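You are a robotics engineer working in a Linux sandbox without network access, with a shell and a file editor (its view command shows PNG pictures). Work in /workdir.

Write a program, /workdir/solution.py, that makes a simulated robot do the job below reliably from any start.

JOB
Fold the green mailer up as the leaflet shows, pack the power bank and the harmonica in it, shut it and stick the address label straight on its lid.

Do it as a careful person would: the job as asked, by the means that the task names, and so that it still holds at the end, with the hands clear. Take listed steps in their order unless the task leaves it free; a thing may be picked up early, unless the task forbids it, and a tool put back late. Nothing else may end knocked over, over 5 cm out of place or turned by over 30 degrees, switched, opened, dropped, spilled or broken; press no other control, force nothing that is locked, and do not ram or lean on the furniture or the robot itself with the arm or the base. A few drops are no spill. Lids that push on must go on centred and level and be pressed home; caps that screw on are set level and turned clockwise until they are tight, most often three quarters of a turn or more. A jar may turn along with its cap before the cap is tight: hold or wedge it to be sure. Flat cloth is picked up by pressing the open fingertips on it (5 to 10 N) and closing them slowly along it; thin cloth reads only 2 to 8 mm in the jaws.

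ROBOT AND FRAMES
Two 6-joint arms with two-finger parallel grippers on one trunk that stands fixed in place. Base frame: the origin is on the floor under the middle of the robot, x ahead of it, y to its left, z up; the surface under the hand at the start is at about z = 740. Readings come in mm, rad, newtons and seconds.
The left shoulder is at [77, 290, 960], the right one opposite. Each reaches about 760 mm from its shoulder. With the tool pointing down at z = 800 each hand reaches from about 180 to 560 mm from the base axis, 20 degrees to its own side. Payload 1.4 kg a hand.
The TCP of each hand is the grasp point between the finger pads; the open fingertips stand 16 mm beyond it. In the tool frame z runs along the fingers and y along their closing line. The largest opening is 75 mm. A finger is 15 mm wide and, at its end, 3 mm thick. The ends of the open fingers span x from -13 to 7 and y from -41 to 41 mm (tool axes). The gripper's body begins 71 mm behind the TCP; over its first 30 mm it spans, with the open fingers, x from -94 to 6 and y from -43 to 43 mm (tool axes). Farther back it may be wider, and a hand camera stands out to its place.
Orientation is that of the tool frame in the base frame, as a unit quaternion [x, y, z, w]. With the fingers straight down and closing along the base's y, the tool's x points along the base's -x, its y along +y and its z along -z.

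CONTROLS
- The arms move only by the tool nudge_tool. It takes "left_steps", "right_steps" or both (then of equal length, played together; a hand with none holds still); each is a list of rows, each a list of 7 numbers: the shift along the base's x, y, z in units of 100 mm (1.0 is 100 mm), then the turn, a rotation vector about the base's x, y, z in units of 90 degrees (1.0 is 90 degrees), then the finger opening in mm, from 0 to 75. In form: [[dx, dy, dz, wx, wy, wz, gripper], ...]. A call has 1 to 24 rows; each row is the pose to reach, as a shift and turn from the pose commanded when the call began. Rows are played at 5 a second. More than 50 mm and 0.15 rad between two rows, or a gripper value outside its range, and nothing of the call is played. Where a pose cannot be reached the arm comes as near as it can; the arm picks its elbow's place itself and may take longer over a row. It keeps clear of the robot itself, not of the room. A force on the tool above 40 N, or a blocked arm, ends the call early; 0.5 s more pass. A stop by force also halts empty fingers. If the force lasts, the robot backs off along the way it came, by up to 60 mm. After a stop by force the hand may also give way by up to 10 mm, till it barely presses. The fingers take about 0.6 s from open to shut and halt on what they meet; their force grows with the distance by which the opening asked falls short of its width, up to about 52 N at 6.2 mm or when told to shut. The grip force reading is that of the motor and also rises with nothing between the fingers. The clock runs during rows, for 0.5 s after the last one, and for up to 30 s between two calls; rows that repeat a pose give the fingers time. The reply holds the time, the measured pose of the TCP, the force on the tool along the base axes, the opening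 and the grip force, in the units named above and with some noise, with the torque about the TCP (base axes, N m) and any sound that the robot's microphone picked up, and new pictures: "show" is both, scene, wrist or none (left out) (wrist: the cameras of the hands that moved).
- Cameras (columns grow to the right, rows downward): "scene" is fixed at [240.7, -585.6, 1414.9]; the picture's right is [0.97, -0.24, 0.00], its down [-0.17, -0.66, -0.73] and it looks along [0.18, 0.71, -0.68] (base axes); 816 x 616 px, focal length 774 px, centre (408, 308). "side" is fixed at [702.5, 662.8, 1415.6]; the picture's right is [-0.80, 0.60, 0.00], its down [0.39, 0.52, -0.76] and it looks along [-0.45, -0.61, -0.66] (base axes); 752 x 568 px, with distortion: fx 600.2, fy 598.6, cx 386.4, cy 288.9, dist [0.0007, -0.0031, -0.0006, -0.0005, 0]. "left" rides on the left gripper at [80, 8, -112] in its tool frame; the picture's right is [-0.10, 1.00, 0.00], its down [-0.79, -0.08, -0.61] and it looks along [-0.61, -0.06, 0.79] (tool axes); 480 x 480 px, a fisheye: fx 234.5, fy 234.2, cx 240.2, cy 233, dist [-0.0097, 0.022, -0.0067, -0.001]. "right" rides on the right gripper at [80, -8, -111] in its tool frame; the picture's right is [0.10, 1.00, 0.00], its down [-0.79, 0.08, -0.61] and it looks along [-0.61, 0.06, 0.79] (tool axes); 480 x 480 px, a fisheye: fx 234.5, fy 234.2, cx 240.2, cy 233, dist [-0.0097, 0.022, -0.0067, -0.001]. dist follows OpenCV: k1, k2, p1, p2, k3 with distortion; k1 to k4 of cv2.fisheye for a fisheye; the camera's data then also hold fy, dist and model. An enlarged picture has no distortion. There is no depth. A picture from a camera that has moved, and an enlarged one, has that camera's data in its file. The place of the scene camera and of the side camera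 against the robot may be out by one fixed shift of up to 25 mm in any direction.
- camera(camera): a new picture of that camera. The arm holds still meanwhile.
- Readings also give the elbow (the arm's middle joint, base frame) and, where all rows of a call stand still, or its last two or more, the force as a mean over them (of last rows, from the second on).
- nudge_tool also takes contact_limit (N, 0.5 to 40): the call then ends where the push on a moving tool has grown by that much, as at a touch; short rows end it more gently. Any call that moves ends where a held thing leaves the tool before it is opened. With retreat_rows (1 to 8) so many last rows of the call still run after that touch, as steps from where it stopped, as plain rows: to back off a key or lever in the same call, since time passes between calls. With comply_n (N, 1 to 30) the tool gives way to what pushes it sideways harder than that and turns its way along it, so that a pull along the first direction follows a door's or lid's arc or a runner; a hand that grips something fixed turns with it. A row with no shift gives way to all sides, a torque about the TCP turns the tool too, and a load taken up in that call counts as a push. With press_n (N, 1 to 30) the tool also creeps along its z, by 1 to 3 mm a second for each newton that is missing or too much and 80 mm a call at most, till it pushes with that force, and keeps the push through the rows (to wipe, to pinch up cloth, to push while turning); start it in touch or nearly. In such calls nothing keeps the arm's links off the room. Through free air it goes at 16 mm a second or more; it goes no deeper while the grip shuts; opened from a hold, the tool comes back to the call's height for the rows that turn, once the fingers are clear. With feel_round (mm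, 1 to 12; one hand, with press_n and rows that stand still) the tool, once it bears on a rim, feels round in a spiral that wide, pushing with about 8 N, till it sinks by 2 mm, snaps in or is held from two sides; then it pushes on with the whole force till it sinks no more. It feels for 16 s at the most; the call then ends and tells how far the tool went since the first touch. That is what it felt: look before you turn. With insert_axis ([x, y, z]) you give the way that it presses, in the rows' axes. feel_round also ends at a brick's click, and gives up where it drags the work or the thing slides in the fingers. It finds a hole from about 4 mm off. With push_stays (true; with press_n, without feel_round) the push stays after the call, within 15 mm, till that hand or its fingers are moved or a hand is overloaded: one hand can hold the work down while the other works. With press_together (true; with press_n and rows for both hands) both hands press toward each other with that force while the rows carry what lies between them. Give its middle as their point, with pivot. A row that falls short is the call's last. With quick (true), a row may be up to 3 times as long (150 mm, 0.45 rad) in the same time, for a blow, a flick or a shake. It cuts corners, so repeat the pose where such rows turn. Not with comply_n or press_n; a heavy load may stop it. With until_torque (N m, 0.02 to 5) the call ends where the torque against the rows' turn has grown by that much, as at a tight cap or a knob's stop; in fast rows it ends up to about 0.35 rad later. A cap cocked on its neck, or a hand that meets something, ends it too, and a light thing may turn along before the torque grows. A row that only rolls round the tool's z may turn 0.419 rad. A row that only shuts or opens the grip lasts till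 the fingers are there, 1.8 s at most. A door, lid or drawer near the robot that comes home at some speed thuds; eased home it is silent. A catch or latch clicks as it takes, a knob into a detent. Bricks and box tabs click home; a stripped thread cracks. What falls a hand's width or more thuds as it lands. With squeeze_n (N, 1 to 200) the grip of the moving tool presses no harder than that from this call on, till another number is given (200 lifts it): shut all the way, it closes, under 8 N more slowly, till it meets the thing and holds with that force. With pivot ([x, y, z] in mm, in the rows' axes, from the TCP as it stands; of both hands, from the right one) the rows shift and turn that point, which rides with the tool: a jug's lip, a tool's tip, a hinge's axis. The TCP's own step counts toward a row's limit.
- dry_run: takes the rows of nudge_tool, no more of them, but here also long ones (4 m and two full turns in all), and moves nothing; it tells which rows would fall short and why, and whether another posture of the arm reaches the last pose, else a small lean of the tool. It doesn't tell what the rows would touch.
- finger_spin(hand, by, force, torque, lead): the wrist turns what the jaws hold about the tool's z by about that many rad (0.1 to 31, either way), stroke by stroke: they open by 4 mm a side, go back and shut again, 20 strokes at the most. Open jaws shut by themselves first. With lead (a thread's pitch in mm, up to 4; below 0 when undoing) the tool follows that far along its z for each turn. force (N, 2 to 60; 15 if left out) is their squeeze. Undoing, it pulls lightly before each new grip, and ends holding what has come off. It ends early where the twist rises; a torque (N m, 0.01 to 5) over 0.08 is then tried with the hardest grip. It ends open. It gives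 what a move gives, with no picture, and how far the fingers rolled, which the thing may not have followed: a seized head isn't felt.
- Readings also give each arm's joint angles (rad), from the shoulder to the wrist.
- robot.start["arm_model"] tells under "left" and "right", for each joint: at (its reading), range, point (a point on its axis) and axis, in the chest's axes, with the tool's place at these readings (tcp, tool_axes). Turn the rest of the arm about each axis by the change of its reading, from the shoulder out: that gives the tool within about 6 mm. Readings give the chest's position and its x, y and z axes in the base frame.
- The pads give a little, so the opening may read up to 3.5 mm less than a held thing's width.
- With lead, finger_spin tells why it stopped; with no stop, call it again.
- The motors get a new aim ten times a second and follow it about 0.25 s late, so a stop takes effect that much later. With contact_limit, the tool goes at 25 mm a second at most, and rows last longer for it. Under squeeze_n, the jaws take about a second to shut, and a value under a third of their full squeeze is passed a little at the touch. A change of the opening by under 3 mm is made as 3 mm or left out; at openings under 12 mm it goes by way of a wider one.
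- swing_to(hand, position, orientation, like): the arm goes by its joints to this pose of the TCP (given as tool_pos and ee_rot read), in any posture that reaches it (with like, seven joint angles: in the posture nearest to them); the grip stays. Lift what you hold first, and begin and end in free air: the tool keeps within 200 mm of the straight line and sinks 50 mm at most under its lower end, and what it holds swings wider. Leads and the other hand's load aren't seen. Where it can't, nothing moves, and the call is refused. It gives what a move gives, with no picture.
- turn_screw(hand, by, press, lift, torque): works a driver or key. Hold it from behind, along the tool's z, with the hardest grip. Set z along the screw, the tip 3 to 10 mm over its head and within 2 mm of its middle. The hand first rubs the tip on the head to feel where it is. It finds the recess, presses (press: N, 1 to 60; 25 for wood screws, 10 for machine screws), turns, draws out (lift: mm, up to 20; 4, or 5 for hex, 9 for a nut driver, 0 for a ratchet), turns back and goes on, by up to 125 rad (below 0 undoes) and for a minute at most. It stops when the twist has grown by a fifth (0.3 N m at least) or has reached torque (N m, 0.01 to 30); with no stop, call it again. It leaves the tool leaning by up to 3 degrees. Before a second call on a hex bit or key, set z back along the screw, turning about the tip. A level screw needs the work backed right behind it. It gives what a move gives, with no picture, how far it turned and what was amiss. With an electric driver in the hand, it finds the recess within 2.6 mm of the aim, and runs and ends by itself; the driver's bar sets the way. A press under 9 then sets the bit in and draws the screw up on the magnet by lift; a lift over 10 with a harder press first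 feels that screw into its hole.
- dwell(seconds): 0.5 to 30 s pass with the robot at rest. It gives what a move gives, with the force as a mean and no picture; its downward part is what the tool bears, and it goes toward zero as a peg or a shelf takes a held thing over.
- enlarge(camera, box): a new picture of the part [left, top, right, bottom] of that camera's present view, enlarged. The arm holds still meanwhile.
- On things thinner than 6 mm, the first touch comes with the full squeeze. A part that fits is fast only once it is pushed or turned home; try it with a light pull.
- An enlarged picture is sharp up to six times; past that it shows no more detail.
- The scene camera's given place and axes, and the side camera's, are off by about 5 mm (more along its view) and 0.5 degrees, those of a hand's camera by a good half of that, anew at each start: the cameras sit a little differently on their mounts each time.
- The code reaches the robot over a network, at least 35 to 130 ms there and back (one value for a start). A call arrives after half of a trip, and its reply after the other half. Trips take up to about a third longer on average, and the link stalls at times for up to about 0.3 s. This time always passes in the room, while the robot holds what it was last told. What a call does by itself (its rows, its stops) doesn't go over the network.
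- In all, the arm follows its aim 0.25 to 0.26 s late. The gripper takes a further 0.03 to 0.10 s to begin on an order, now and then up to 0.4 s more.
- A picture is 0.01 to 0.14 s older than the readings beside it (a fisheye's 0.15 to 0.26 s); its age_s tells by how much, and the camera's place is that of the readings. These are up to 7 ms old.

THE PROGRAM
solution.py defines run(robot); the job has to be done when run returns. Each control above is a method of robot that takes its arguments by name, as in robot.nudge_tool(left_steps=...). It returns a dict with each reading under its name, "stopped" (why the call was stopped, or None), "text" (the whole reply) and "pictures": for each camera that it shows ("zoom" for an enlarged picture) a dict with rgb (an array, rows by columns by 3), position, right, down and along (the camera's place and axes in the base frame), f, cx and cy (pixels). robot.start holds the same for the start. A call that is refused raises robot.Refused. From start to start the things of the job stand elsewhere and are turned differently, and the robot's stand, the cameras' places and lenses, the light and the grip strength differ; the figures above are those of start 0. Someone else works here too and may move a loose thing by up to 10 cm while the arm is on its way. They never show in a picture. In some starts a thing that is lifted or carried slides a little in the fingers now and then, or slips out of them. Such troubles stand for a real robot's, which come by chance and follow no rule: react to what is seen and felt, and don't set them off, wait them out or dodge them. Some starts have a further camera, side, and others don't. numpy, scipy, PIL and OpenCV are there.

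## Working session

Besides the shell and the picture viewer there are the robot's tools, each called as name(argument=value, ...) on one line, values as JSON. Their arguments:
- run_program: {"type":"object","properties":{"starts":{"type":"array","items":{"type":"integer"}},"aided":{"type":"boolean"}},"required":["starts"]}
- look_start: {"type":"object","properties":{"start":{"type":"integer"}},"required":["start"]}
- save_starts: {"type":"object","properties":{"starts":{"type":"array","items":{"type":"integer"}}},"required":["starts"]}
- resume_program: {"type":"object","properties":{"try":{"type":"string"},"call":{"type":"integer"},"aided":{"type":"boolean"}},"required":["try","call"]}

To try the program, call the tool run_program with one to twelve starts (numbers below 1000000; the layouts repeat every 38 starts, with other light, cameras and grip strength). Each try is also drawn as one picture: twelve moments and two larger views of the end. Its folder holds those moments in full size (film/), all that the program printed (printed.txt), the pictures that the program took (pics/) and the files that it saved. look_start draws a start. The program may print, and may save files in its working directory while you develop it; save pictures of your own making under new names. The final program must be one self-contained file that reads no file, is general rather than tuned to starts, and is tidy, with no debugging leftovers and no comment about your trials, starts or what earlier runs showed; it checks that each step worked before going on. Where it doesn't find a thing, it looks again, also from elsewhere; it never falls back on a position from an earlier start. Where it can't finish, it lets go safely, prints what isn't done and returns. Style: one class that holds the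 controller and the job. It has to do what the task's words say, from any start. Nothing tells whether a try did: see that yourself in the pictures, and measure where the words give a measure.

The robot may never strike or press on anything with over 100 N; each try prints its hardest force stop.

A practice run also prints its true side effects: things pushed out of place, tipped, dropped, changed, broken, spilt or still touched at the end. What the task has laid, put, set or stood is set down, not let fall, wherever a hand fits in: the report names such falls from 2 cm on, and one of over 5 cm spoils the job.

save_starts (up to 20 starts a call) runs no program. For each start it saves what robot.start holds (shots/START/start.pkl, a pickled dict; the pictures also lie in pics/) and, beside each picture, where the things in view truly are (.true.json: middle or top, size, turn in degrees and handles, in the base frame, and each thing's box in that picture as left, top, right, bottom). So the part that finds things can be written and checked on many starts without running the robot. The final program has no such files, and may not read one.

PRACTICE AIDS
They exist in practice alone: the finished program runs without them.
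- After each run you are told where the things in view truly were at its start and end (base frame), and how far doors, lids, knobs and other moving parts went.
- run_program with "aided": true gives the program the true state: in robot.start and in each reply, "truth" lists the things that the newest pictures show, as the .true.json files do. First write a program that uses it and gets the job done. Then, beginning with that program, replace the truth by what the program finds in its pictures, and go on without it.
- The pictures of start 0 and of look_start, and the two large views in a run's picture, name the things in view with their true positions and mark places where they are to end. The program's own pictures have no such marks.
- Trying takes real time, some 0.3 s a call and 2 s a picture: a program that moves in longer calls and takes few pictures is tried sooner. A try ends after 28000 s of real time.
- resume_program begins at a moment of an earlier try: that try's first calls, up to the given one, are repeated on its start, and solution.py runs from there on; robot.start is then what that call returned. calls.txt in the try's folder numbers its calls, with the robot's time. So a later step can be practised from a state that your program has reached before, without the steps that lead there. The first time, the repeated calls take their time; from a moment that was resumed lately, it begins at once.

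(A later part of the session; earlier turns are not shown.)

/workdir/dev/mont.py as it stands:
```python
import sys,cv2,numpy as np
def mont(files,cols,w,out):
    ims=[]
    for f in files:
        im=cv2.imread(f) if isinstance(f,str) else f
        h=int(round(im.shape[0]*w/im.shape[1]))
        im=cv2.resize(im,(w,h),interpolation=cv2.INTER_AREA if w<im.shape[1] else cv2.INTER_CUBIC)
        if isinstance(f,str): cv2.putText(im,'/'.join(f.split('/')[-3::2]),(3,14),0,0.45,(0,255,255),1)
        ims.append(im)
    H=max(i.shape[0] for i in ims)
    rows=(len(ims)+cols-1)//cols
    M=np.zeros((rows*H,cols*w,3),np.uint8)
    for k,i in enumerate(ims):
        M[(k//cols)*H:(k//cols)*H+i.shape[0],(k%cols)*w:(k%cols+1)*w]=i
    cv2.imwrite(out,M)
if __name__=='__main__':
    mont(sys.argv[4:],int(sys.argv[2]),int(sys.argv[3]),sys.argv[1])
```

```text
truly, at the end (base frame, mm): green mailer middle [424.0, 6.0, 741.0], turned -66.0 degrees; power bank middle [404.0, 50.0, 752.0], turned -156.0 degrees; green mailer inside top [428.0, 7.0, 743.0], turned -66.0 degrees; harmonica middle [436.0, -23.0, 752.0], turned -21.0 degrees; address label middle [428.0, -13.0, 799.0], turned -68.0 degrees; green mailer left wall top middle [384.0, 97.0, 799.0], turned to 93.6 degrees (shut 90.0, open 0.0); green mailer right wall top middle [465.0, -86.0, 799.0], turned to 93.6 degrees (shut 90.0, open 0.0); green mailer left front ear middle [354.0, 84.0, 770.0], turned to 89.5 degrees (shut 90.0, open 0.0); green mailer left outer wall middle [383.0, 100.0, 771.0], turned to 89.5 degrees (shut 90.0, open 0.0); green mailer right outer wall middle [466.0, -89.0, 771.0], turned to 89.5 degrees (shut 90.0, open 0.0); green mailer right front ear middle [435.0, -99.0, 770.0], turned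 to 89.5 degrees (shut 90.0, open 0.0); green mailer left inner wall middle [385.0, 94.0, 771.0], turned to 85.7 degrees (shut 90.0, open 0.0); green mailer left lid wing middle [388.0, 89.0, 776.0], turned to 92.3 degrees (shut 90.0, open 0.0); green mailer right inner wall middle [463.0, -82.0, 771.0], turned to 85.7 degrees (shut 90.0, open 0.0); green mailer right lid wing middle [461.0, -78.0, 776.0], turned to 92.2 degrees (shut 90.0, open 0.0); green mailer left back ear middle [413.0, 110.0, 769.0], turned to 89.5 degrees (shut 90.0, open 0.0)
truly, parts that move: green mailer back wall turns from 90 (shut) to 0 (open) degrees: -0 at the start, -0 to 154.2 on the way, 91.1 at the end; green mailer lid turns from 90 (shut) to 0 (open) degrees: -0 at the start, -49.5 to 91.5 on the way, 91.2 at the end; green mailer right inner wall turns from 90 (shut) to 0 (open) degrees: 0 at the start, 0 to 105 on the way, 85.7 at the end; green mailer right back ear turns from 90 (shut) to 0 (open) degrees: 0 at the start, -50.2 to 165.1 on the way, 89.5 at the end; green mailer right lid wing turns from 90 (shut) to 0 (open) degrees: 0 at the start, -5.4 to 172 on the way, 92.2 at the end; green mailer right wall top turns from 90 (shut) to 0 (open) degrees: 0 at the start, 0 to 99.6 on the way, 93.6 at the end; green mailer right outer wall turns from 90 (shut) to 0 (open) degrees: -0 at the start, -0.1 to 90.4 on the way, 89.5 at the end; green mailer tuck flap turns from 90 (shut) to 0 (open) degrees: -0 at the start, -0.4 to 132 on the way, 88.4 at the end
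The mailer is folded, packed, shut and labelled.

start 312: the program ran to its end; ended at 1378 s after 783 calls; force stops 0; side effects: none; picture: runs/079_start312/film.png
truly, at the start (base frame, mm): green mailer middle [328.0, -42.0, 741.0], turned -52.0 degrees; power bank middle [510.0, 333.0, 749.0], turned -79.0 degrees; green mailer inside top [331.0, -40.0, 743.0], turned -52.0 degrees; harmonica middle [301.0, 287.0, 749.0], turned -139.0 degrees; address label middle [568.0, -286.0, 815.0], turned -95.0 degrees; green mailer front wall middle [259.0, -96.0, 741.0], turned to 0.0 degrees (shut 90.0, open 0.0); green mailer left lid wing middle [396.0, 155.0, 741.0], turned to 0.0 degrees (shut 90.0, open 0.0); green mailer left back ear middle [319.0, 110.0, 741.0], turned to 0.0 degrees (shut 90.0, open 0.0); green mailer right front ear middle [338.0, -195.0, 741.0], turned to -0.0 degrees (shut 90.0, open 0.0); green mailer right outer wall middle [410.0, -146.0, 741.0], turned to -0.0 degrees (shut 90.0, open 0.0); green mailer back wall middle [397.0, 12.0, 741.0], turned to -0.0 degrees (shut 90.0, open 0.0); green mailer right wall top middle [430.0, -172.0, 741.0], turned to 0.0 degrees (shut 90.0, open 0.0); green mailer right back ear middle [474.0, -88.0, 741.0], turned to 0.0 degrees (shut 90.0, open 0.0); green mailer left inner wall middle [207.0, 113.0, 741.0], turned to 0.0 degrees (shut 90.0, open 0.0); green mailer left wall top middle [226.0, 88.0, 741.0], turned to 0.0 degrees (shut 90.0, open 0.0); green mailer left front ear middle [182.0, 3.0, 741.0], turned to -0.0 degrees (shut 90.0, open 0.0)
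truly, at the end (base frame, mm): green mailer middle [399.0, 13.0, 741.0], turned -90.0 degrees; power bank middle [399.0, 59.0, 752.0], turned 0.0 degrees; green mailer inside top [403.0, 13.0, 743.0], turned -90.0 degrees; harmonica middle [396.0, -19.0, 752.0], turned 134.0 degrees; address label middle [396.0, -8.0, 799.0], turned -91.0 degrees; green mailer left wall top middle [400.0, 113.0, 799.0], turned to 93.4 degrees (shut 90.0, open 0.0); green mailer right wall top middle [399.0, -88.0, 799.0], turned to 93.2 degrees (shut 90.0, open 0.0); green mailer left outer wall middle [400.0, 116.0, 771.0], turned to 89.5 degrees (shut 90.0, open 0.0); green mailer right outer wall middle [399.0, -91.0, 771.0], turned to 89.5 degrees (shut 90.0, open 0.0); green mailer left inner wall middle [400.0, 109.0, 771.0], turned to 85.9 degrees (shut 90.0, open 0.0); green mailer left lid wing middle [401.0, 103.0, 776.0], turned to 95.3 degrees (shut 90.0, open 0.0); green mailer right inner wall middle [399.0, -84.0, 771.0], turned to 86.1 degrees (shut 90.0, open 0.0); green mailer right lid wing middle [399.0, -78.0, 776.0], turned to 93.9 degrees (shut 90.0, open 0.0); green mailer left back ear middle [433.0, 112.0, 769.0], turned to 89.5 degrees (shut 90.0, open 0.0); green mailer right back ear middle [431.0, -88.0, 769.0], turned to 89.5 degrees (shut 90.0, open 0.0); green mailer lid middle [400.0, 13.0, 797.0], turned to 91.4 degrees (shut 90.0, open 0.0)
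truly, parts that move: green mailer front wall turns from 90 (shut) to 0 (open) degrees: 0 at the start, 0 to 158.6 on the way, 89.4 at the end; green mailer left lid wing turns from 90 (shut) to 0 (open) degrees: 0 at the start, -17.5 to 171.2 on the way, 95.3 at the end; green mailer left back ear turns from 90 (shut) to 0 (open) degrees: 0 at the start, -45.7 to 165.4 on the way, 89.5 at the end; green mailer right front ear turns from 90 (shut) to 0 (open) degrees: -0 at the start, -70.7 to 168.3 on the way, 89.5 at the end; green mailer right outer wall turns from 90 (shut) to 0 (open) degrees: -0 at the start, -0 to 90.4 on the way, 89.5 at the end; green mailer back wall turns from 90 (shut) to 0 (open) degrees: -0 at the start, -0 to 153 on the way, 90.9 at the end; green mailer right wall top turns from 90 (shut) to 0 (open) degrees: 0 at the start, 0 to 99.6 on the way, 93.2 at the end; green mailer right back ear turns from 90 (shut) to 0 (open) degrees: 0 at the start, -45.7 to 163.8 on the way, 89.5 at the end
Trying again to turn the right front ear in.
The mailer is folded, packed, shut and labelled.

start 315: the program ran to its end; ended at 1483 s after 807 calls; force stops 0; side effects: none; picture: runs/079_start315/film.png
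truly, at the start (base frame, mm): green mailer middle [289.0, 79.0, 741.0], turned -92.0 degrees; power bank middle [546.0, 347.0, 749.0], turned 168.0 degrees; green mailer inside top [293.0, 78.0, 743.0], turned -92.0 degrees; harmonica middle [271.0, 396.0, 749.0], turned 82.0 degrees; address label middle [417.0, -278.0, 815.0], turned -69.0 degrees; green mailer right outer wall middle [285.0, -54.0, 741.0], turned to -0.0 degrees (shut 90.0, open 0.0); green mailer left inner wall middle [296.0, 275.0, 741.0], turned to 0.0 degrees (shut 90.0, open 0.0); green mailer right wall top middle [284.0, -86.0, 741.0], turned to 0.0 degrees (shut 90.0, open 0.0); green mailer right front ear middle [198.0, -45.0, 741.0], turned to -0.0 degrees (shut 90.0, open 0.0); green mailer left wall top middle [295.0, 243.0, 741.0], turned to 0.0 degrees (shut 90.0, open 0.0); green mailer right inner wall middle [283.0, -118.0, 741.0], turned to 0.0 degrees (shut 90.0, open 0.0); green mailer left outer wall middle [294.0, 211.0, 741.0], turned to -0.0 degrees (shut 90.0, open 0.0); green mailer right back ear middle [372.0, -50.0, 741.0], turned to 0.0 degrees (shut 90.0, open 0.0); green mailer front wall middle [202.0, 81.0, 741.0], turned to 0.0 degrees (shut 90.0, open 0.0); green mailer left back ear middle [380.0, 202.0, 741.0], turned to 0.0 degrees (shut 90.0, open 0.0); green mailer back wall middle [377.0, 76.0, 741.0], turned to -0.0 degrees (shut 90.0, open 0.0)
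truly, at the end (base frame, mm): green mailer middle [449.0, 105.0, 741.0], turned -67.0 degrees; power bank middle [429.0, 148.0, 752.0], turned -157.0 degrees; green mailer inside top [452.0, 107.0, 743.0], turned -67.0 degrees; harmonica middle [470.0, 72.0, 752.0], turned -22.0 degrees; address label middle [449.0, 88.0, 799.0], turned -68.0 degrees; green mailer right wall top middle [488.0, 13.0, 799.0], turned to 92.9 degrees (shut 90.0, open 0.0); green mailer left wall top middle [410.0, 198.0, 799.0], turned to 92.6 degrees (shut 90.0, open 0.0); label feeder middle [455.0, -263.0, 777.0], turned -69.0 degrees; green mailer right front ear middle [457.0, 0.0, 769.0], turned to 89.5 degrees (shut 90.0, open 0.0); green mailer left front ear middle [379.0, 185.0, 769.0], turned to 89.5 degrees (shut 90.0, open 0.0); green mailer left outer wall middle [408.0, 201.0, 771.0], turned to 89.5 degrees (shut 90.0, open 0.0); green mailer right outer wall middle [489.0, 10.0, 771.0], turned to 89.5 degrees (shut 90.0, open 0.0); green mailer left inner wall middle [411.0, 194.0, 771.0], turned to 86.7 degrees (shut 90.0, open 0.0); green mailer right inner wall middle [486.0, 16.0, 771.0], turned to 86.4 degrees (shut 90.0, open 0.0); green mailer left lid wing middle [414.0, 189.0, 776.0], turned to 92.9 degrees (shut 90.0, open 0.0); green mailer right lid wing middle [484.0, 22.0, 776.0], turned to 93.1 degrees (shut 90.0, open 0.0)
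truly, parts that move: green mailer right outer wall turns from 90 (shut) to 0 (open) degrees: -0 at the start, -0.2 to 90.4 on the way, 89.5 at the end; green mailer left inner wall turns from 90 (shut) to 0 (open) degrees: 0 at the start, 0 to 108.4 on the way, 86.7 at the end; green mailer right wall top turns from 90 (shut) to 0 (open) degrees: 0 at the start, -0.1 to 99.6 on the way, 92.9 at the end; green mailer right front ear turns from 90 (shut) to 0 (open) degrees: -0 at the start, -70.6 to 164.5 on the way, 89.5 at the end; green mailer left wall top turns from 90 (shut) to 0 (open) degrees: 0 at the start, -0.3 to 99.5 on the way, 92.6 at the end; green mailer right inner wall turns from 90 (shut) to 0 (open) degrees: 0 at the start, 0 to 99.7 on the way, 86.4 at the end; green mailer left outer wall turns from 90 (shut) to 0 (open) degrees: -0 at the start, -4.7 to 90.4 on the way, 89.5 at the end; green mailer right back ear turns from 90 (shut) to 0 (open) degrees: 0 at the start, -45.8 to 163.7 on the way, 89.5 at the end
Backing off: a hand met something.
Trying again to crease the lid.
The mailer is folded, packed, shut and labelled.

start 321: the program ran to its end; ended at 1333 s after 743 calls; force stops 0; side effects: none; picture: runs/079_start321/film.png
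truly, at the start (base frame, mm): green mailer middle [410.0, 15.0, 741.0], turned -107.0 degrees; power bank middle [380.0, 327.0, 749.0], turned -2.0 degrees; green mailer inside top [414.0, 14.0, 743.0], turned -107.0 degrees; harmonica middle [496.0, 319.0, 749.0], turned -50.0 degrees; address label middle [563.0, -273.0, 815.0], turned -89.0 degrees; green mailer right front ear middle [291.0, -81.0, 741.0], turned to -0.0 degrees (shut 90.0, open 0.0); green mailer left front ear middle [363.0, 161.0, 741.0], turned to -0.0 degrees (shut 90.0, open 0.0); green mailer left outer wall middle [448.0, 142.0, 741.0], turned to -0.0 degrees (shut 90.0, open 0.0); green mailer left wall top middle [457.0, 173.0, 741.0], turned to 0.0 degrees (shut 90.0, open 0.0); green mailer front wall middle [326.0, 40.0, 741.0], turned to 0.0 degrees (shut 90.0, open 0.0); green mailer right outer wall middle [372.0, -112.0, 741.0], turned to -0.0 degrees (shut 90.0, open 0.0); green mailer left inner wall middle [466.0, 204.0, 741.0], turned to 0.0 degrees (shut 90.0, open 0.0); green mailer right wall top middle [363.0, -143.0, 741.0], turned to 0.0 degrees (shut 90.0, open 0.0); green mailer right inner wall middle [354.0, -173.0, 741.0], turned to 0.0 degrees (shut 90.0, open 0.0); green mailer left back ear middle [529.0, 111.0, 741.0], turned to 0.0 degrees (shut 90.0, open 0.0); green mailer right back ear middle [457.0, -130.0, 741.0], turned to 0.0 degrees (shut 90.0, open 0.0)
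truly, at the end (base frame, mm): green mailer middle [394.0, 14.0, 741.0], turned -88.0 degrees; power bank middle [390.0, 61.0, 752.0], turned 2.0 degrees; green mailer inside top [398.0, 14.0, 743.0], turned -88.0 degrees; harmonica middle [392.0, -20.0, 752.0], turned -43.0 degrees; address label middle [397.0, -10.0, 799.0], turned -89.0 degrees; green mailer left wall top middle [391.0, 114.0, 799.0], turned to 93.6 degrees (shut 90.0, open 0.0); green mailer right wall top middle [397.0, -86.0, 799.0], turned to 93.4 degrees (shut 90.0, open 0.0); green mailer left front ear middle [357.0, 113.0, 769.0], turned to 89.5 degrees (shut 90.0, open 0.0); green mailer right front ear middle [364.0, -87.0, 769.0], turned to 89.5 degrees (shut 90.0, open 0.0); green mailer left outer wall middle [390.0, 117.0, 771.0], turned to 89.5 degrees (shut 90.0, open 0.0); green mailer right outer wall middle [397.0, -90.0, 771.0], turned to 89.5 degrees (shut 90.0, open 0.0); green mailer left inner wall middle [391.0, 110.0, 771.0], turned to 85.7 degrees (shut 90.0, open 0.0); green mailer right inner wall middle [397.0, -82.0, 771.0], turned to 85.9 degrees (shut 90.0, open 0.0); green mailer left lid wing middle [391.0, 104.0, 776.0], turned to 94.1 degrees (shut 90.0, open 0.0); green mailer right lid wing middle [397.0, -76.0, 776.0], turned to 95.3 degrees (shut 90.0, open 0.0); green mailer left back ear middle [423.0, 115.0, 769.0], turned to 89.5 degrees (shut 90.0, open 0.0)
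truly, parts that move: green mailer right front ear turns from 90 (shut) to 0 (open) degrees: -0 at the start, -70.3 to 163.2 on the way, 89.5 at the end; green mailer left front ear turns from 90 (shut) to 0 (open) degrees: -0 at the start, -70.3 to 165 on the way, 89.5 at the end; green mailer left outer wall turns from 90 (shut) to 0 (open) degrees: -0 at the start, -4.5 to 90.4 on the way, 89.5 at the end; green mailer left wall top turns from 90 (shut) to 0 (open) degrees: 0 at the start, -0.3 to 98.9 on the way, 93.6 at the end; green mailer front wall turns from 90 (shut) to 0 (open) degrees: 0 at the start, 0 to 158.5 on the way, 89.4 at the end; green mailer right outer wall turns from 90 (shut) to 0 (open) degrees: -0 at the start, -0 to 90.4 on the way, 89.5 at the end; green mailer left inner wall turns from 90 (shut) to 0 (open) degrees: 0 at the start, 0 to 99.8 on the way, 85.7 at the end; green mailer right wall top turns from 90 (shut) to 0 (open) degrees: 0 at the start, 0 to 99.6 on the way, 93.4 at the end
The mailer is folded, packed, shut and labelled.

start 323: the program ran to its end; ended at 1326 s after 757 calls; force stops 0; side effects: none; picture: runs/079_start323/film.png
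truly, at the start (base frame, mm): green mailer middle [410.0, 8.0, 741.0], turned -126.0 degrees; power bank middle [397.0, 281.0, 749.0], turned 18.0 degrees; green mailer inside top [413.0, 5.0, 743.0], turned -126.0 degrees; harmonica middle [605.0, 251.0, 749.0], turned -163.0 degrees; address label middle [657.0, -240.0, 815.0], turned -111.0 degrees; green mailer right outer wall middle [332.0, -100.0, 741.0], turned to -0.0 degrees (shut 90.0, open 0.0); green mailer right wall top middle [313.0, -126.0, 741.0], turned to 0.0 degrees (shut 90.0, open 0.0); green mailer right inner wall middle [294.0, -151.0, 741.0], turned to 0.0 degrees (shut 90.0, open 0.0); green mailer right front ear middle [266.0, -43.0, 741.0], turned to -0.0 degrees (shut 90.0, open 0.0); green mailer front wall middle [339.0, 59.0, 741.0], turned to 0.0 degrees (shut 90.0, open 0.0); green mailer right back ear middle [406.0, -145.0, 741.0], turned to 0.0 degrees (shut 90.0, open 0.0); green mailer left front ear middle [414.0, 160.0, 741.0], turned to -0.0 degrees (shut 90.0, open 0.0); green mailer back wall middle [481.0, -44.0, 741.0], turned to -0.0 degrees (shut 90.0, open 0.0); green mailer left outer wall middle [488.0, 115.0, 741.0], turned to -0.0 degrees (shut 90.0, open 0.0); green mailer right lid wing middle [485.0, -188.0, 741.0], turned to 0.0 degrees (shut 90.0, open 0.0); green mailer left wall top middle [507.0, 141.0, 741.0], turned to 0.0 degrees (shut 90.0, open 0.0)
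truly, at the end (base frame, mm): green mailer middle [395.0, 18.0, 741.0], turned -88.0 degrees; power bank middle [392.0, 64.0, 752.0], turned 1.0 degrees; green mailer inside top [399.0, 18.0, 743.0], turned -88.0 degrees; harmonica middle [392.0, -16.0, 752.0], turned 136.0 degrees; address label middle [392.0, -7.0, 799.0], turned -89.0 degrees; green mailer left wall top middle [392.0, 118.0, 799.0], turned to 92.6 degrees (shut 90.0, open 0.0); green mailer right wall top middle [398.0, -82.0, 799.0], turned to 93.5 degrees (shut 90.0, open 0.0); green mailer left front ear middle [359.0, 117.0, 769.0], turned to 89.5 degrees (shut 90.0, open 0.0); green mailer left outer wall middle [392.0, 122.0, 771.0], turned to 89.5 degrees (shut 90.0, open 0.0); green mailer right front ear middle [365.0, -83.0, 769.0], turned to 89.5 degrees (shut 90.0, open 0.0); green mailer right outer wall middle [398.0, -85.0, 771.0], turned to 89.5 degrees (shut 90.0, open 0.0); green mailer left inner wall middle [392.0, 114.0, 771.0], turned to 86.7 degrees (shut 90.0, open 0.0); green mailer left lid wing middle [393.0, 109.0, 776.0], turned to 93.6 degrees (shut 90.0, open 0.0); green mailer right inner wall middle [398.0, -78.0, 771.0], turned to 85.8 degrees (shut 90.0, open 0.0); green mailer right lid wing middle [398.0, -73.0, 776.0], turned to 92.5 degrees (shut 90.0, open 0.0); green mailer left back ear middle [424.0, 119.0, 769.0], turned to 89.5 degrees (shut 90.0, open 0.0)
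truly, parts that move: green mailer right outer wall turns from 90 (shut) to 0 (open) degrees: -0 at the start, -0 to 90.4 on the way, 89.5 at the end; green mailer right wall top turns from 90 (shut) to 0 (open) degrees: 0 at the start, 0 to 99.7 on the way, 93.5 at the end; green mailer right inner wall turns from 90 (shut) to 0 (open) degrees: 0 at the start, 0 to 108.6 on the way, 85.8 at the end; green mailer right front ear turns from 90 (shut) to 0 (open) degrees: -0 at the start, -71.7 to 166.5 on the way, 89.5 at the end; green mailer front wall turns from 90 (shut) to 0 (open) degrees: 0 at the start, 0 to 158.9 on the way, 89.4 at the end; green mailer right back ear turns from 90 (shut) to 0 (open) degrees: 0 at the start, -47.4 to 167 on the way, 89.5 at the end; green mailer left front ear turns from 90 (shut) to 0 (open) degrees: -0 at the start, -71.7 to 163 on the way, 89.5 at the end; green mailer back wall turns from 90 (shut) to 0 (open) degrees: -0 at the start, -0 to 153.5 on the way, 91 at the end
The mailer is folded, packed, shut and labelled.

start 326: the program ran to its end; ended at 1295 s after 739 calls; force stops 0; side effects: none; picture: runs/079_start326/film.png
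truly, at the start (base frame, mm): green mailer middle [433.0, -18.0, 741.0], turned -85.0 degrees; power bank middle [643.0, 251.0, 749.0], turned -94.0 degrees; green mailer inside top [437.0, -18.0, 743.0], turned -85.0 degrees; harmonica middle [398.0, 368.0, 749.0], turned 136.0 degrees; address label middle [523.0, -353.0, 815.0], turned -76.0 degrees; green mailer left inner wall middle [415.0, 178.0, 741.0], turned to 0.0 degrees (shut 90.0, open 0.0); green mailer left wall top middle [418.0, 146.0, 741.0], turned to 0.0 degrees (shut 90.0, open 0.0); green mailer left front ear middle [335.0, 99.0, 741.0], turned to -0.0 degrees (shut 90.0, open 0.0); green mailer left outer wall middle [421.0, 114.0, 741.0], turned to -0.0 degrees (shut 90.0, open 0.0); green mailer left back ear middle [508.0, 116.0, 741.0], turned to 0.0 degrees (shut 90.0, open 0.0); green mailer front wall middle [346.0, -27.0, 741.0], turned to 0.0 degrees (shut 90.0, open 0.0); green mailer right front ear middle [359.0, -152.0, 741.0], turned to -0.0 degrees (shut 90.0, open 0.0); green mailer right outer wall middle [446.0, -150.0, 741.0], turned to -0.0 degrees (shut 90.0, open 0.0); green mailer left lid wing middle [597.0, 111.0, 741.0], turned to 0.0 degrees (shut 90.0, open 0.0); green mailer right wall top middle [449.0, -182.0, 741.0], turned to 0.0 degrees (shut 90.0, open 0.0); green mailer back wall middle [521.0, -10.0, 741.0], turned to -0.0 degrees (shut 90.0, open 0.0)
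truly, at the end (base frame, mm): green mailer middle [392.0, 4.0, 741.0], turned -90.0 degrees; power bank middle [391.0, 49.0, 752.0], turned 0.0 degrees; green mailer inside top [396.0, 4.0, 743.0], turned -90.0 degrees; harmonica middle [390.0, -29.0, 752.0], turned 134.0 degrees; address label middle [392.0, -16.0, 799.0], turned -90.0 degrees; green mailer left wall top middle [393.0, 105.0, 800.0], turned to 88.3 degrees (shut 90.0, open 0.0); green mailer right wall top middle [392.0, -96.0, 799.0], turned to 93.4 degrees (shut 90.0, open 0.0); green mailer left front ear middle [360.0, 105.0, 769.0], turned to 89.5 degrees (shut 90.0, open 0.0); green mailer left outer wall middle [393.0, 108.0, 771.0], turned to 89.5 degrees (shut 90.0, open 0.0); green mailer right front ear middle [359.0, -96.0, 769.0], turned to 89.5 degrees (shut 90.0, open 0.0); green mailer right outer wall middle [392.0, -99.0, 771.0], turned to 89.5 degrees (shut 90.0, open 0.0); green mailer left inner wall middle [393.0, 101.0, 771.0], turned to 91.0 degrees (shut 90.0, open 0.0); green mailer left lid wing middle [393.0, 95.0, 776.0], turned to 92.5 degrees (shut 90.0, open 0.0); green mailer right inner wall middle [392.0, -92.0, 771.0], turned to 85.8 degrees (shut 90.0, open 0.0); green mailer right lid wing middle [392.0, -86.0, 776.0], turned to 94.9 degrees (shut 90.0, open 0.0); green mailer left back ear middle [425.0, 104.0, 769.0], turned to 89.5 degrees (shut 90.0, open 0.0)
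truly, parts that move: green mailer left inner wall turns from 90 (shut) to 0 (open) degrees: 0 at the start, 0 to 112.4 on the way, 91 at the end; green mailer left wall top turns from 90 (shut) to 0 (open) degrees: 0 at the start, -0.3 to 99.5 on the way, 88.3 at the end; green mailer left front ear turns from 90 (shut) to 0 (open) degrees: -0 at the start, -69 to 162.9 on the way, 89.5 at the end; green mailer left outer wall turns from 90 (shut) to 0 (open) degrees: -0 at the start, -4.5 to 90.4 on the way, 89.5 at the end; green mailer left back ear turns from 90 (shut) to 0 (open) degrees: 0 at the start, -48.5 to 169.7 on the way, 89.5 at the end; green mailer front wall turns from 90 (shut) to 0 (open) degrees: 0 at the start, 0 to 158.1 on the way, 89.3 at the end; green mailer right front ear turns from 90 (shut) to 0 (open) degrees: -0 at the start, -69 to 166.1 on the way, 89.5 at the end; green mailer right outer wall turns from 90 (shut) to 0 (open) degrees: -0 at the start, -0 to 90.4 on the way, 89.5 at the end
The mailer is folded, packed, shut and labelled.

start 329: the program ran to its end; ended at 1457 s after 809 calls; force stops 0; side effects: none; picture: runs/079_start329/film.png
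truly, at the start (base frame, mm): green mailer middle [450.0, -162.0, 741.0], turned -63.0 degrees; power bank middle [611.0, 157.0, 749.0], turned -101.0 degrees; green mailer inside top [453.0, -160.0, 743.0], turned -63.0 degrees; harmonica middle [475.0, 153.0, 749.0], turned 178.0 degrees; address label middle [631.0, -493.0, 815.0], turned -63.0 degrees; green mailer front wall middle [371.0, -202.0, 741.0], turned to 0.0 degrees (shut 90.0, open 0.0); green mailer left front ear middle [315.0, -89.0, 741.0], turned to -0.0 degrees (shut 90.0, open 0.0); green mailer left outer wall middle [390.0, -44.0, 741.0], turned to -0.0 degrees (shut 90.0, open 0.0); green mailer left wall top middle [375.0, -15.0, 741.0], turned to 0.0 degrees (shut 90.0, open 0.0); green mailer right front ear middle [429.0, -313.0, 741.0], turned to -0.0 degrees (shut 90.0, open 0.0); green mailer left inner wall middle [360.0, 14.0, 741.0], turned to 0.0 degrees (shut 90.0, open 0.0); green mailer right outer wall middle [510.0, -280.0, 741.0], turned to -0.0 degrees (shut 90.0, open 0.0); green mailer back wall middle [528.0, -122.0, 741.0], turned to -0.0 degrees (shut 90.0, open 0.0); green mailer left back ear middle [470.0, -10.0, 741.0], turned to 0.0 degrees (shut 90.0, open 0.0); green mailer right wall top middle [524.0, -309.0, 741.0], turned to 0.0 degrees (shut 90.0, open 0.0); green mailer right inner wall middle [539.0, -337.0, 741.0], turned to 0.0 degrees (shut 90.0, open 0.0)
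truly, at the end (base frame, mm): green mailer middle [438.0, 3.0, 741.0], turned -75.0 degrees; power bank middle [424.0, 48.0, 752.0], turned 16.0 degrees; green mailer inside top [441.0, 4.0, 743.0], turned -75.0 degrees; harmonica middle [454.0, -33.0, 752.0], turned 151.0 degrees; address label middle [440.0, -19.0, 799.0], turned -75.0 degrees; green mailer left wall top middle [411.0, 100.0, 799.0], turned to 93.4 degrees (shut 90.0, open 0.0); green mailer right wall top middle [464.0, -93.0, 799.0], turned to 93.6 degrees (shut 90.0, open 0.0); green mailer left front ear middle [379.0, 91.0, 770.0], turned to 89.5 degrees (shut 90.0, open 0.0); green mailer left outer wall middle [411.0, 103.0, 771.0], turned to 89.5 degrees (shut 90.0, open 0.0); green mailer right front ear middle [431.0, -102.0, 770.0], turned to 89.5 degrees (shut 90.0, open 0.0); green mailer right outer wall middle [464.0, -97.0, 771.0], turned to 89.5 degrees (shut 90.0, open 0.0); green mailer left inner wall middle [412.0, 97.0, 771.0], turned to 85.9 degrees (shut 90.0, open 0.0); green mailer left lid wing middle [414.0, 91.0, 776.0], turned to 94.4 degrees (shut 90.0, open 0.0); green mailer right inner wall middle [463.0, -90.0, 771.0], turned to 85.7 degrees (shut 90.0, open 0.0); green mailer right lid wing middle [461.0, -84.0, 776.0], turned to 93.5 degrees (shut 90.0, open 0.0); green mailer left back ear middle [443.0, 109.0, 769.0], turned to 89.5 degrees (shut 90.0, open 0.0)
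truly, parts that move: green mailer front wall turns from 90 (shut) to 0 (open) degrees: 0 at the start, 0 to 157.2 on the way, 89.3 at the end; green mailer left front ear turns from 90 (shut) to 0 (open) degrees: -0 at the start, -66.1 to 160.3 on the way, 89.5 at the end; green mailer left outer wall turns from 90 (shut) to 0 (open) degrees: -0 at the start, -5.1 to 90.4 on the way, 89.5 at the end; green mailer left wall top turns from 90 (shut) to 0 (open) degrees: 0 at the start, -0.3 to 99.6 on the way, 93.4 at the end; green mailer right front ear turns from 90 (shut) to 0 (open) degrees: -0 at the start, -66.1 to 162.1 on the way, 89.5 at the end; green mailer left inner wall turns from 90 (shut) to 0 (open) degrees: 0 at the start, 0 to 111.1 on the way, 85.9 at the end; green mailer right outer wall turns from 90 (shut) to 0 (open) degrees: -0 at the start, -0 to 90.4 on the way, 89.5 at the end; green mailer back wall turns from 90 (shut) to 0 (open) degrees: -0 at the start, -0 to 154.6 on the way, 91.1 at the end
The mailer is folded, packed, shut and labelled.

start 330: the program ran to its end; ended at 1488 s after 853 calls; force stops 1, the hardest at 40 N; side effects: none; picture: runs/079_start330/film.png
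truly, at the start (base frame, mm): green mailer middle [397.0, 31.0, 741.0], turned -85.0 degrees; power bank middle [577.0, 229.0, 749.0], turned -164.0 degrees; green mailer inside top [401.0, 31.0, 743.0], turned -85.0 degrees; harmonica middle [337.0, 299.0, 749.0], turned 42.0 degrees; address label middle [488.0, -223.0, 815.0], turned -106.0 degrees; green mailer left wall top middle [383.0, 195.0, 741.0], turned to 0.0 degrees (shut 90.0, open 0.0); green mailer left outer wall middle [385.0, 163.0, 741.0], turned to -0.0 degrees (shut 90.0, open 0.0); green mailer left front ear middle [300.0, 149.0, 741.0], turned to -0.0 degrees (shut 90.0, open 0.0); green mailer left inner wall middle [380.0, 227.0, 741.0], turned to 0.0 degrees (shut 90.0, open 0.0); green mailer left back ear middle [472.0, 164.0, 741.0], turned to 0.0 degrees (shut 90.0, open 0.0); green mailer front wall middle [309.0, 23.0, 741.0], turned to 0.0 degrees (shut 90.0, open 0.0); green mailer back wall middle [485.0, 38.0, 741.0], turned to -0.0 degrees (shut 90.0, open 0.0); green mailer left lid wing middle [562.0, 159.0, 741.0], turned to 0.0 degrees (shut 90.0, open 0.0); green mailer lid middle [571.0, 46.0, 741.0], turned to -0.0 degrees (shut 90.0, open 0.0); green mailer right front ear middle [322.0, -102.0, 741.0], turned to -0.0 degrees (shut 90.0, open 0.0); green mailer right outer wall middle [408.0, -101.0, 741.0], turned to -0.0 degrees (shut 90.0, open 0.0)
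truly, at the end (base frame, mm): green mailer middle [373.0, 20.0, 741.0], turned -92.0 degrees; power bank middle [374.0, 66.0, 752.0], turned 178.0 degrees; green mailer inside top [377.0, 20.0, 743.0], turned -92.0 degrees; harmonica middle [370.0, -9.0, 752.0], turned -48.0 degrees; address label middle [372.0, -2.0, 799.0], turned -93.0 degrees; green mailer right wall top middle [369.0, -80.0, 799.0], turned to 92.7 degrees (shut 90.0, open 0.0); green mailer left wall top middle [378.0, 120.0, 799.0], turned to 92.5 degrees (shut 90.0, open 0.0); green mailer left front ear middle [345.0, 122.0, 769.0], turned to 89.5 degrees (shut 90.0, open 0.0); green mailer right front ear middle [336.0, -79.0, 769.0], turned to 89.5 degrees (shut 90.0, open 0.0); green mailer left outer wall middle [378.0, 124.0, 771.0], turned to 89.5 degrees (shut 90.0, open 0.0); green mailer right outer wall middle [369.0, -83.0, 771.0], turned to 89.5 degrees (shut 90.0, open 0.0); green mailer left inner wall middle [378.0, 116.0, 771.0], turned to 86.8 degrees (shut 90.0, open 0.0); green mailer right inner wall middle [369.0, -76.0, 771.0], turned to 86.5 degrees (shut 90.0, open 0.0); green mailer right lid wing middle [370.0, -71.0, 776.0], turned to 93.5 degrees (shut 90.0, open 0.0); green mailer left lid wing middle [378.0, 111.0, 776.0], turned to 93.5 degrees (shut 90.0, open 0.0); green mailer right back ear middle [401.0, -81.0, 769.0], turned to 89.5 degrees (shut 90.0, open 0.0)
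truly, parts that move: green mailer left wall top turns from 90 (shut) to 0 (open) degrees: 0 at the start, -0.4 to 94.5 on the way, 92.5 at the end; green mailer left outer wall turns from 90 (shut) to 0 (open) degrees: -0 at the start, -6.2 to 90.5 on the way, 89.5 at the end; green mailer left front ear turns from 90 (shut) to 0 (open) degrees: -0 at the start, -32.5 to 163.2 on the way, 89.5 at the end; green mailer left inner wall turns from 90 (shut) to 0 (open) degrees: 0 at the start, 0 to 111.6 on the way, 86.8 at the end; green mailer left back ear turns from 90 (shut) to 0 (open) degrees: 0 at the start, -51.9 to 163 on the way, 89.5 at the end; green mailer front wall turns from 90 (shut) to 0 (open) degrees: 0 at the start, 0 to 148 on the way, 89.4 at the end; green mailer back wall turns from 90 (shut) to 0 (open) degrees: -0 at the start, -0 to 155 on the way, 91 at the end; green mailer left lid wing turns from 90 (shut) to 0 (open) degrees: 0 at the start, -15.1 to 172 on the way, 93.5 at the end
Backing off: a hand met something.
Trying again to crease the front wall.
Backing off: the left hand cannot reach [558. 281. 823.].
Trying again to turn the left back ear in.
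The mailer is folded, packed, shut and labelled.

start 334: the program ran to its end; ended at 1465 s after 810 calls; force stops 0; side effects: none; picture: runs/079_start334/film.png
truly, at the start (base frame, mm): green mailer middle [457.0, -163.0, 741.0], turned -139.0 degrees; power bank middle [616.0, 155.0, 749.0], turned 137.0 degrees; green mailer inside top [460.0, -166.0, 743.0], turned -139.0 degrees; harmonica middle [435.0, 134.0, 749.0], turned 149.0 degrees; address label middle [470.0, -540.0, 815.0], turned -63.0 degrees; green mailer right outer wall middle [358.0, -250.0, 741.0], turned to -0.0 degrees (shut 90.0, open 0.0); green mailer right wall top middle [333.0, -272.0, 741.0], turned to 0.0 degrees (shut 90.0, open 0.0); green mailer right front ear middle [305.0, -181.0, 741.0], turned to -0.0 degrees (shut 90.0, open 0.0); green mailer right inner wall middle [310.0, -293.0, 741.0], turned to 0.0 degrees (shut 90.0, open 0.0); green mailer right back ear middle [420.0, -311.0, 741.0], turned to 0.0 degrees (shut 90.0, open 0.0); green mailer front wall middle [399.0, -97.0, 741.0], turned to 0.0 degrees (shut 90.0, open 0.0); green mailer back wall middle [515.0, -229.0, 741.0], turned to -0.0 degrees (shut 90.0, open 0.0); green mailer right lid wing middle [488.0, -369.0, 741.0], turned to 0.0 degrees (shut 90.0, open 0.0); green mailer lid middle [572.0, -294.0, 741.0], turned to -0.0 degrees (shut 90.0, open 0.0); green mailer left front ear middle [494.0, -14.0, 741.0], turned to -0.0 degrees (shut 90.0, open 0.0); green mailer left outer wall middle [556.0, -75.0, 741.0], turned to -0.0 degrees (shut 90.0, open 0.0)
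truly, at the end (base frame, mm): green mailer middle [430.0, -38.0, 741.0], turned -76.0 degrees; power bank middle [415.0, 6.0, 752.0], turned -166.0 degrees; green mailer inside top [434.0, -37.0, 743.0], turned -76.0 degrees; harmonica middle [435.0, -69.0, 752.0], turned 149.0 degrees; address label middle [433.0, -62.0, 799.0], turned -77.0 degrees; green mailer left wall top middle [405.0, 59.0, 799.0], turned to 93.4 degrees (shut 90.0, open 0.0); green mailer right wall top middle [455.0, -135.0, 799.0], turned to 91.6 degrees (shut 90.0, open 0.0); green mailer left front ear middle [373.0, 51.0, 769.0], turned to 89.5 degrees (shut 90.0, open 0.0); green mailer left outer wall middle [404.0, 62.0, 771.0], turned to 89.5 degrees (shut 90.0, open 0.0); green mailer right front ear middle [423.0, -143.0, 769.0], turned to 89.5 degrees (shut 90.0, open 0.0); green mailer right outer wall middle [456.0, -138.0, 771.0], turned to 89.5 degrees (shut 90.0, open 0.0); green mailer left inner wall middle [406.0, 55.0, 771.0], turned to 85.9 degrees (shut 90.0, open 0.0); green mailer left lid wing middle [408.0, 50.0, 776.0], turned to 94.7 degrees (shut 90.0, open 0.0); green mailer right inner wall middle [454.0, -131.0, 771.0], turned to 87.7 degrees (shut 90.0, open 0.0); green mailer right lid wing middle [453.0, -125.0, 776.0], turned to 95.6 degrees (shut 90.0, open 0.0); green mailer left back ear middle [437.0, 67.0, 769.0], turned to 89.5 degrees (shut 90.0, open 0.0)
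truly, parts that move: green mailer right outer wall turns from 90 (shut) to 0 (open) degrees: -0 at the start, -0 to 90.4 on the way, 89.5 at the end; green mailer right wall top turns from 90 (shut) to 0 (open) degrees: 0 at the start, 0 to 99.7 on the way, 91.6 at the end; green mailer right front ear turns from 90 (shut) to 0 (open) degrees: -0 at the start, -68 to 152.8 on the way, 89.5 at the end; green mailer right inner wall turns from 90 (shut) to 0 (open) degrees: 0 at the start, 0 to 104.3 on the way, 87.7 at the end; green mailer right back ear turns from 90 (shut) to 0 (open) degrees: 0 at the start, -53.5 to 163.9 on the way, 89.5 at the end; green mailer front wall turns from 90 (shut) to 0 (open) degrees: 0 at the start, -0.1 to 157.8 on the way, 89.3 at the end; green mailer back wall turns from 90 (shut) to 0 (open) degrees: -0 at the start, -0 to 155.2 on the way, 91.1 at the end; green mailer right lid wing turns from 90 (shut) to 0 (open) degrees: 0 at the start, -4.1 to 171.6 on the way, 95.6 at the end
Trying again to lift the back wall.
The mailer is folded, packed, shut and labelled.

start 337: the program ran to its end; ended at 1520 s after 830 calls; force stops 0; side effects: none; picture: runs/079_start337/film.png
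truly, at the start (base frame, mm): green mailer middle [351.0, -100.0, 741.0], turned 44.0 degrees; power bank middle [304.0, 258.0, 749.0], turned 159.0 degrees; green mailer inside top [349.0, -97.0, 743.0], turned 44.0 degrees; harmonica middle [543.0, 142.0, 749.0], turned 65.0 degrees; address label middle [524.0, -374.0, 815.0], turned -64.0 degrees; green mailer left outer wall middle [255.0, -192.0, 741.0], turned to -0.0 degrees (shut 90.0, open 0.0); green mailer back wall middle [290.0, -36.0, 741.0], turned to -0.0 degrees (shut 90.0, open 0.0); green mailer left back ear middle [200.0, -124.0, 741.0], turned to 0.0 degrees (shut 90.0, open 0.0); green mailer left wall top middle [232.0, -214.0, 741.0], turned to 0.0 degrees (shut 90.0, open 0.0); green mailer right lid wing middle [312.0, 105.0, 741.0], turned to 0.0 degrees (shut 90.0, open 0.0); green mailer front wall middle [412.0, -164.0, 741.0], turned to 0.0 degrees (shut 90.0, open 0.0); green mailer left front ear middle [320.0, -250.0, 741.0], turned to -0.0 degrees (shut 90.0, open 0.0); green mailer left inner wall middle [209.0, -236.0, 741.0], turned to 0.0 degrees (shut 90.0, open 0.0); green mailer right back ear middle [383.0, 49.0, 741.0], turned to 0.0 degrees (shut 90.0, open 0.0); green mailer lid middle [231.0, 26.0, 741.0], turned to -0.0 degrees (shut 90.0, open 0.0); green mailer left lid wing middle [148.0, -51.0, 741.0], turned to 0.0 degrees (shut 90.0, open 0.0)
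truly, at the end (base frame, mm): green mailer middle [424.0, 37.0, 741.0], turned -65.0 degrees; power bank middle [401.0, 78.0, 752.0], turned -155.0 degrees; green mailer inside top [427.0, 39.0, 743.0], turned -65.0 degrees; harmonica middle [442.0, 5.0, 752.0], turned 160.0 degrees; address label middle [430.0, 16.0, 799.0], turned -64.0 degrees; green mailer left wall top middle [381.0, 128.0, 799.0], turned to 90.9 degrees (shut 90.0, open 0.0); green mailer right wall top middle [466.0, -53.0, 799.0], turned to 93.6 degrees (shut 90.0, open 0.0); green mailer left front ear middle [351.0, 114.0, 770.0], turned to 89.5 degrees (shut 90.0, open 0.0); green mailer left outer wall middle [379.0, 131.0, 771.0], turned to 89.5 degrees (shut 90.0, open 0.0); green mailer left inner wall middle [382.0, 125.0, 771.0], turned to 88.4 degrees (shut 90.0, open 0.0); green mailer left lid wing middle [385.0, 120.0, 776.0], turned to 93.2 degrees (shut 90.0, open 0.0); green mailer right front ear middle [436.0, -67.0, 770.0], turned to 89.5 degrees (shut 90.0, open 0.0); green mailer right outer wall middle [468.0, -56.0, 771.0], turned to 89.5 degrees (shut 90.0, open 0.0); green mailer left back ear middle [410.0, 142.0, 769.0], turned to 89.5 degrees (shut 90.0, open 0.0); green mailer right inner wall middle [465.0, -50.0, 771.0], turned to 85.7 degrees (shut 90.0, open 0.0); green mailer right lid wing middle [463.0, -45.0, 776.0], turned to 92.4 degrees (shut 90.0, open 0.0)
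truly, parts that move: green mailer left outer wall turns from 90 (shut) to 0 (open) degrees: -0 at the start, -5 to 90.4 on the way, 89.5 at the end; green mailer back wall turns from 90 (shut) to 0 (open) degrees: -0 at the start, -0 to 153.7 on the way, 91.1 at the end; green mailer left back ear turns from 90 (shut) to 0 (open) degrees: 0 at the start, -48 to 169.5 on the way, 89.5 at the end; green mailer left wall top turns from 90 (shut) to 0 (open) degrees: 0 at the start, -0.3 to 99.4 on the way, 90.9 at the end; green mailer right lid wing turns from 90 (shut) to 0 (open) degrees: 0 at the start, -4.8 to 172 on the way, 92.4 at the end; green mailer front wall turns from 90 (shut) to 0 (open) degrees: 0 at the start, 0 to 158.4 on the way, 89.3 at the end; green mailer left front ear turns from 90 (shut) to 0 (open) degrees: -0 at the start, -70.1 to 161.8 on the way, 89.5 at the end; green mailer left inner wall turns from 90 (shut) to 0 (open) degrees: 0 at the start, 0 to 110.6 on the way, 88.4 at the end
The mailer is folded, packed, shut and labelled.
```

```bash
cd /workdir; cd dev; F=""; for s in 304 306 308 312 315 321 323 326 329 330 334 337; do F="$F $(ls ../runs/079_start$s/pics/*_right.png | sort -V | tail -1)"; done; python mont.py /tmp/end.png 4 300 $F; sed -n '/def side_row/,/def follow/p' job.py; F=$(ls ../runs/079_start306/pics/*.png | sort -V | tail -8); python mont.py /tmp/p306.png 4 400 $F
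```

```text
    def side_row(self, hand, total, back=0.0):
        """The row for a side whose three folds add up to the given angle: one finger rolls it, the other backs it."""
        names = [f"{hand} {part}" for part in ("outer", "top", "inner")]
        path = [(8, 208, -22, 5, -90, 42, -8), (45, 210, -16, 5, -90, 38, -10), (90, 210, -8, 5, -90, 22, -15),
                (150, 210, -6, 3, -90, 0, -22), (180, 210, -6, 1.5, -90, 0, -24)]
        frames = self.folded({name: np.clip(total - 90 * k, -90 * (k == 0), 90) for k, name in enumerate(names)})
        x, y, off, *attitude = between(total, path)
        x, y, z = self.local(hand, apply(frames[names[2]], [x * SIDE[hand], y, -off]))
        opening = np.clip(np.interp(total, [200, 220], [118, 105]) - x, 0, 72)
        pose = self.at(hand, (x, y, max(z, 6)), *attitude)
        pose = pose @ frame([0, opening / 2 * np.sign(pose[:3, 1] @ self.toward(hand, [1, 0, 0])), -back])
        way = frames[names[2]][:3, 2] if total < 180 else -UP
        return pose, opening, way, self.toward(hand, [np.interp(total, [170, 200], [0, -1.5]), 0, 0])

    def carry(self, place, height):
        """Lifts the mailer by its front wall and takes it to a place."""
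        hand = self.holder[0]
        self.ease(hand, frame(UP * height) @ self.front_grip(hand, 89), step=8)
        self.state[BOX_AT] = place
        self.move(hand, frame(UP * height) @ self.front_grip(hand, 89), step=10, free=False)
        self.trace("box up", hand)

    def start_side(self, hand):
        """Sets the mailer down with a side flap on the free hand's fingers, and raises that flap."""
        other, row = OTHER[hand], functools.partial(self.side_row, hand)
        self.home = self.sites[hand]
        self.carry(self.home, 40)
        under = row(0)[0]
        outside = frame(self.toward(hand, [30, 0, 0])) @ under
        self.move(hand, frame(UP * 60) @ outside, opening=0)
        self.move(hand, outside, step=12)
        self.settle(hand, 2)
        self.move(hand, under, step=10)
        self.trace("under", hand)
        self.set_down(other)
        self.follow(other)
        self.trace("box down", other)
        push, _ = self.drive(hand, row, np.arange(6, 71, 4), 1.0, 6)
        self.creased(f"{hand} outer", 58)
        self.release(hand, row, np.arange(62, 16, -9), push)
        self.move(hand, row(16, 50)[0], frame(UP * 70) @ row(16, 50)[0], step=15, free=False)

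    def rolled(self, hand):
        """Tells whether a side is rolled in: its outer wall stays upright only then."""
        return self.fold(f"{hand} outer") > 75

    def roll_side(self, hand):
        """Rolls a raised side over the ears and latches it."""
        row, first = functools.partial(self.side_row, hand), max(self.fold(f"{hand} outer") - 12, 8)
        parts = [FOLD_AT[f"{hand} {part}"] for part in ("outer", "top", "inner")]
        if not self.rolled(hand):
            self.move(hand, frame(UP * 70) @ row(first, 50)[0], row(first, 50)[0], opening=0)
            self.move(hand, row(first)[0], step=12, rest=0)
            _, behind = self.drive(hand, row, np.arange(first, 262, 5), 1.0, 6)
            if behind > 22:
                self.ease(hand, frame(UP * 40) @ self.tip(hand))
                self.state[parts] = 48, 50, 10
                return
        else:
            self.move(hand, self.at(hand, (100, -6, 100), -90, 0, -24), opening=40)
            self.move(hand, self.at(hand, (100, -6, 40), -90, 0, -24), step=10)
        self.trace("rolled", hand)
        self.state[parts] = 90
        self.latch(hand)

    def latch(self, hand):
        """Pinches a rolled wall and draws the fingers down it till its tabs click."""
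        def pose(z):
            return self.at(hand, (100, -6, z), -90, 0, -24)

        self.clicks = 0
        self.move(hand, pose(25), opening=14, push=-UP)
        for squeeze in (9, 12, 16):
            self.play({hand: [(pose(25), 0, -UP)] * 5}, False, squeeze_n=200)
            self.trace("pinched", hand, self.reply[f"{hand}_opening"], self.reply["t"])
            self.play({hand: [(pose(21), 0, -force * UP) for force in (2, 4, 8, 12, 16, 16)]}, False, squeeze_n=squeeze)
            self.load[hand] = 16
            self.trace("drawn", hand, self.reply[f"{hand}_grip_force"], self.clicks)
            if self.clicks < 2:
                self.play({hand: [(pose(18), 0, -force * UP) for force in (19, 23, 23)]}, False)
                self.load[hand] = 23
                self.trace("drawn", hand, self.reply[f"{hand}_grip_force"], self.clicks)
            self.ease(hand)
            if self.clicks >= 2:
                break
            self.move(hand, self.goal[hand], pose(25), opening=13, step=5, free=False)
        self.latched[hand] += 1 + self.clicks
        self.move(hand, self.goal[hand], opening=30, rest=2, free=False, squeeze_n=200)
        self.move(hand, pose(85), step=15, rest=0)
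        self.seat(hand)

    def seat(self, hand):
        """Presses the inner edge of a wall's top down with the flat of a finger."""
        def pose(z):
            return self.at(hand, (87, -12, z), -90, 58, -14)

        self.move(hand, pose(85), opening=0)
        self.move(hand, pose(63), step=6, rest=0)
        self.play({hand: [(pose(60), 0, self.toward(hand, [-0.1 * f, 0, -f])) for f in (3, 7, 12, 17, 21, 21)]}, False)
        self.load[hand] = 21
        self.trace("seated", hand)
        self.ease(hand, pose(80))

    def follow(self, hand):
```

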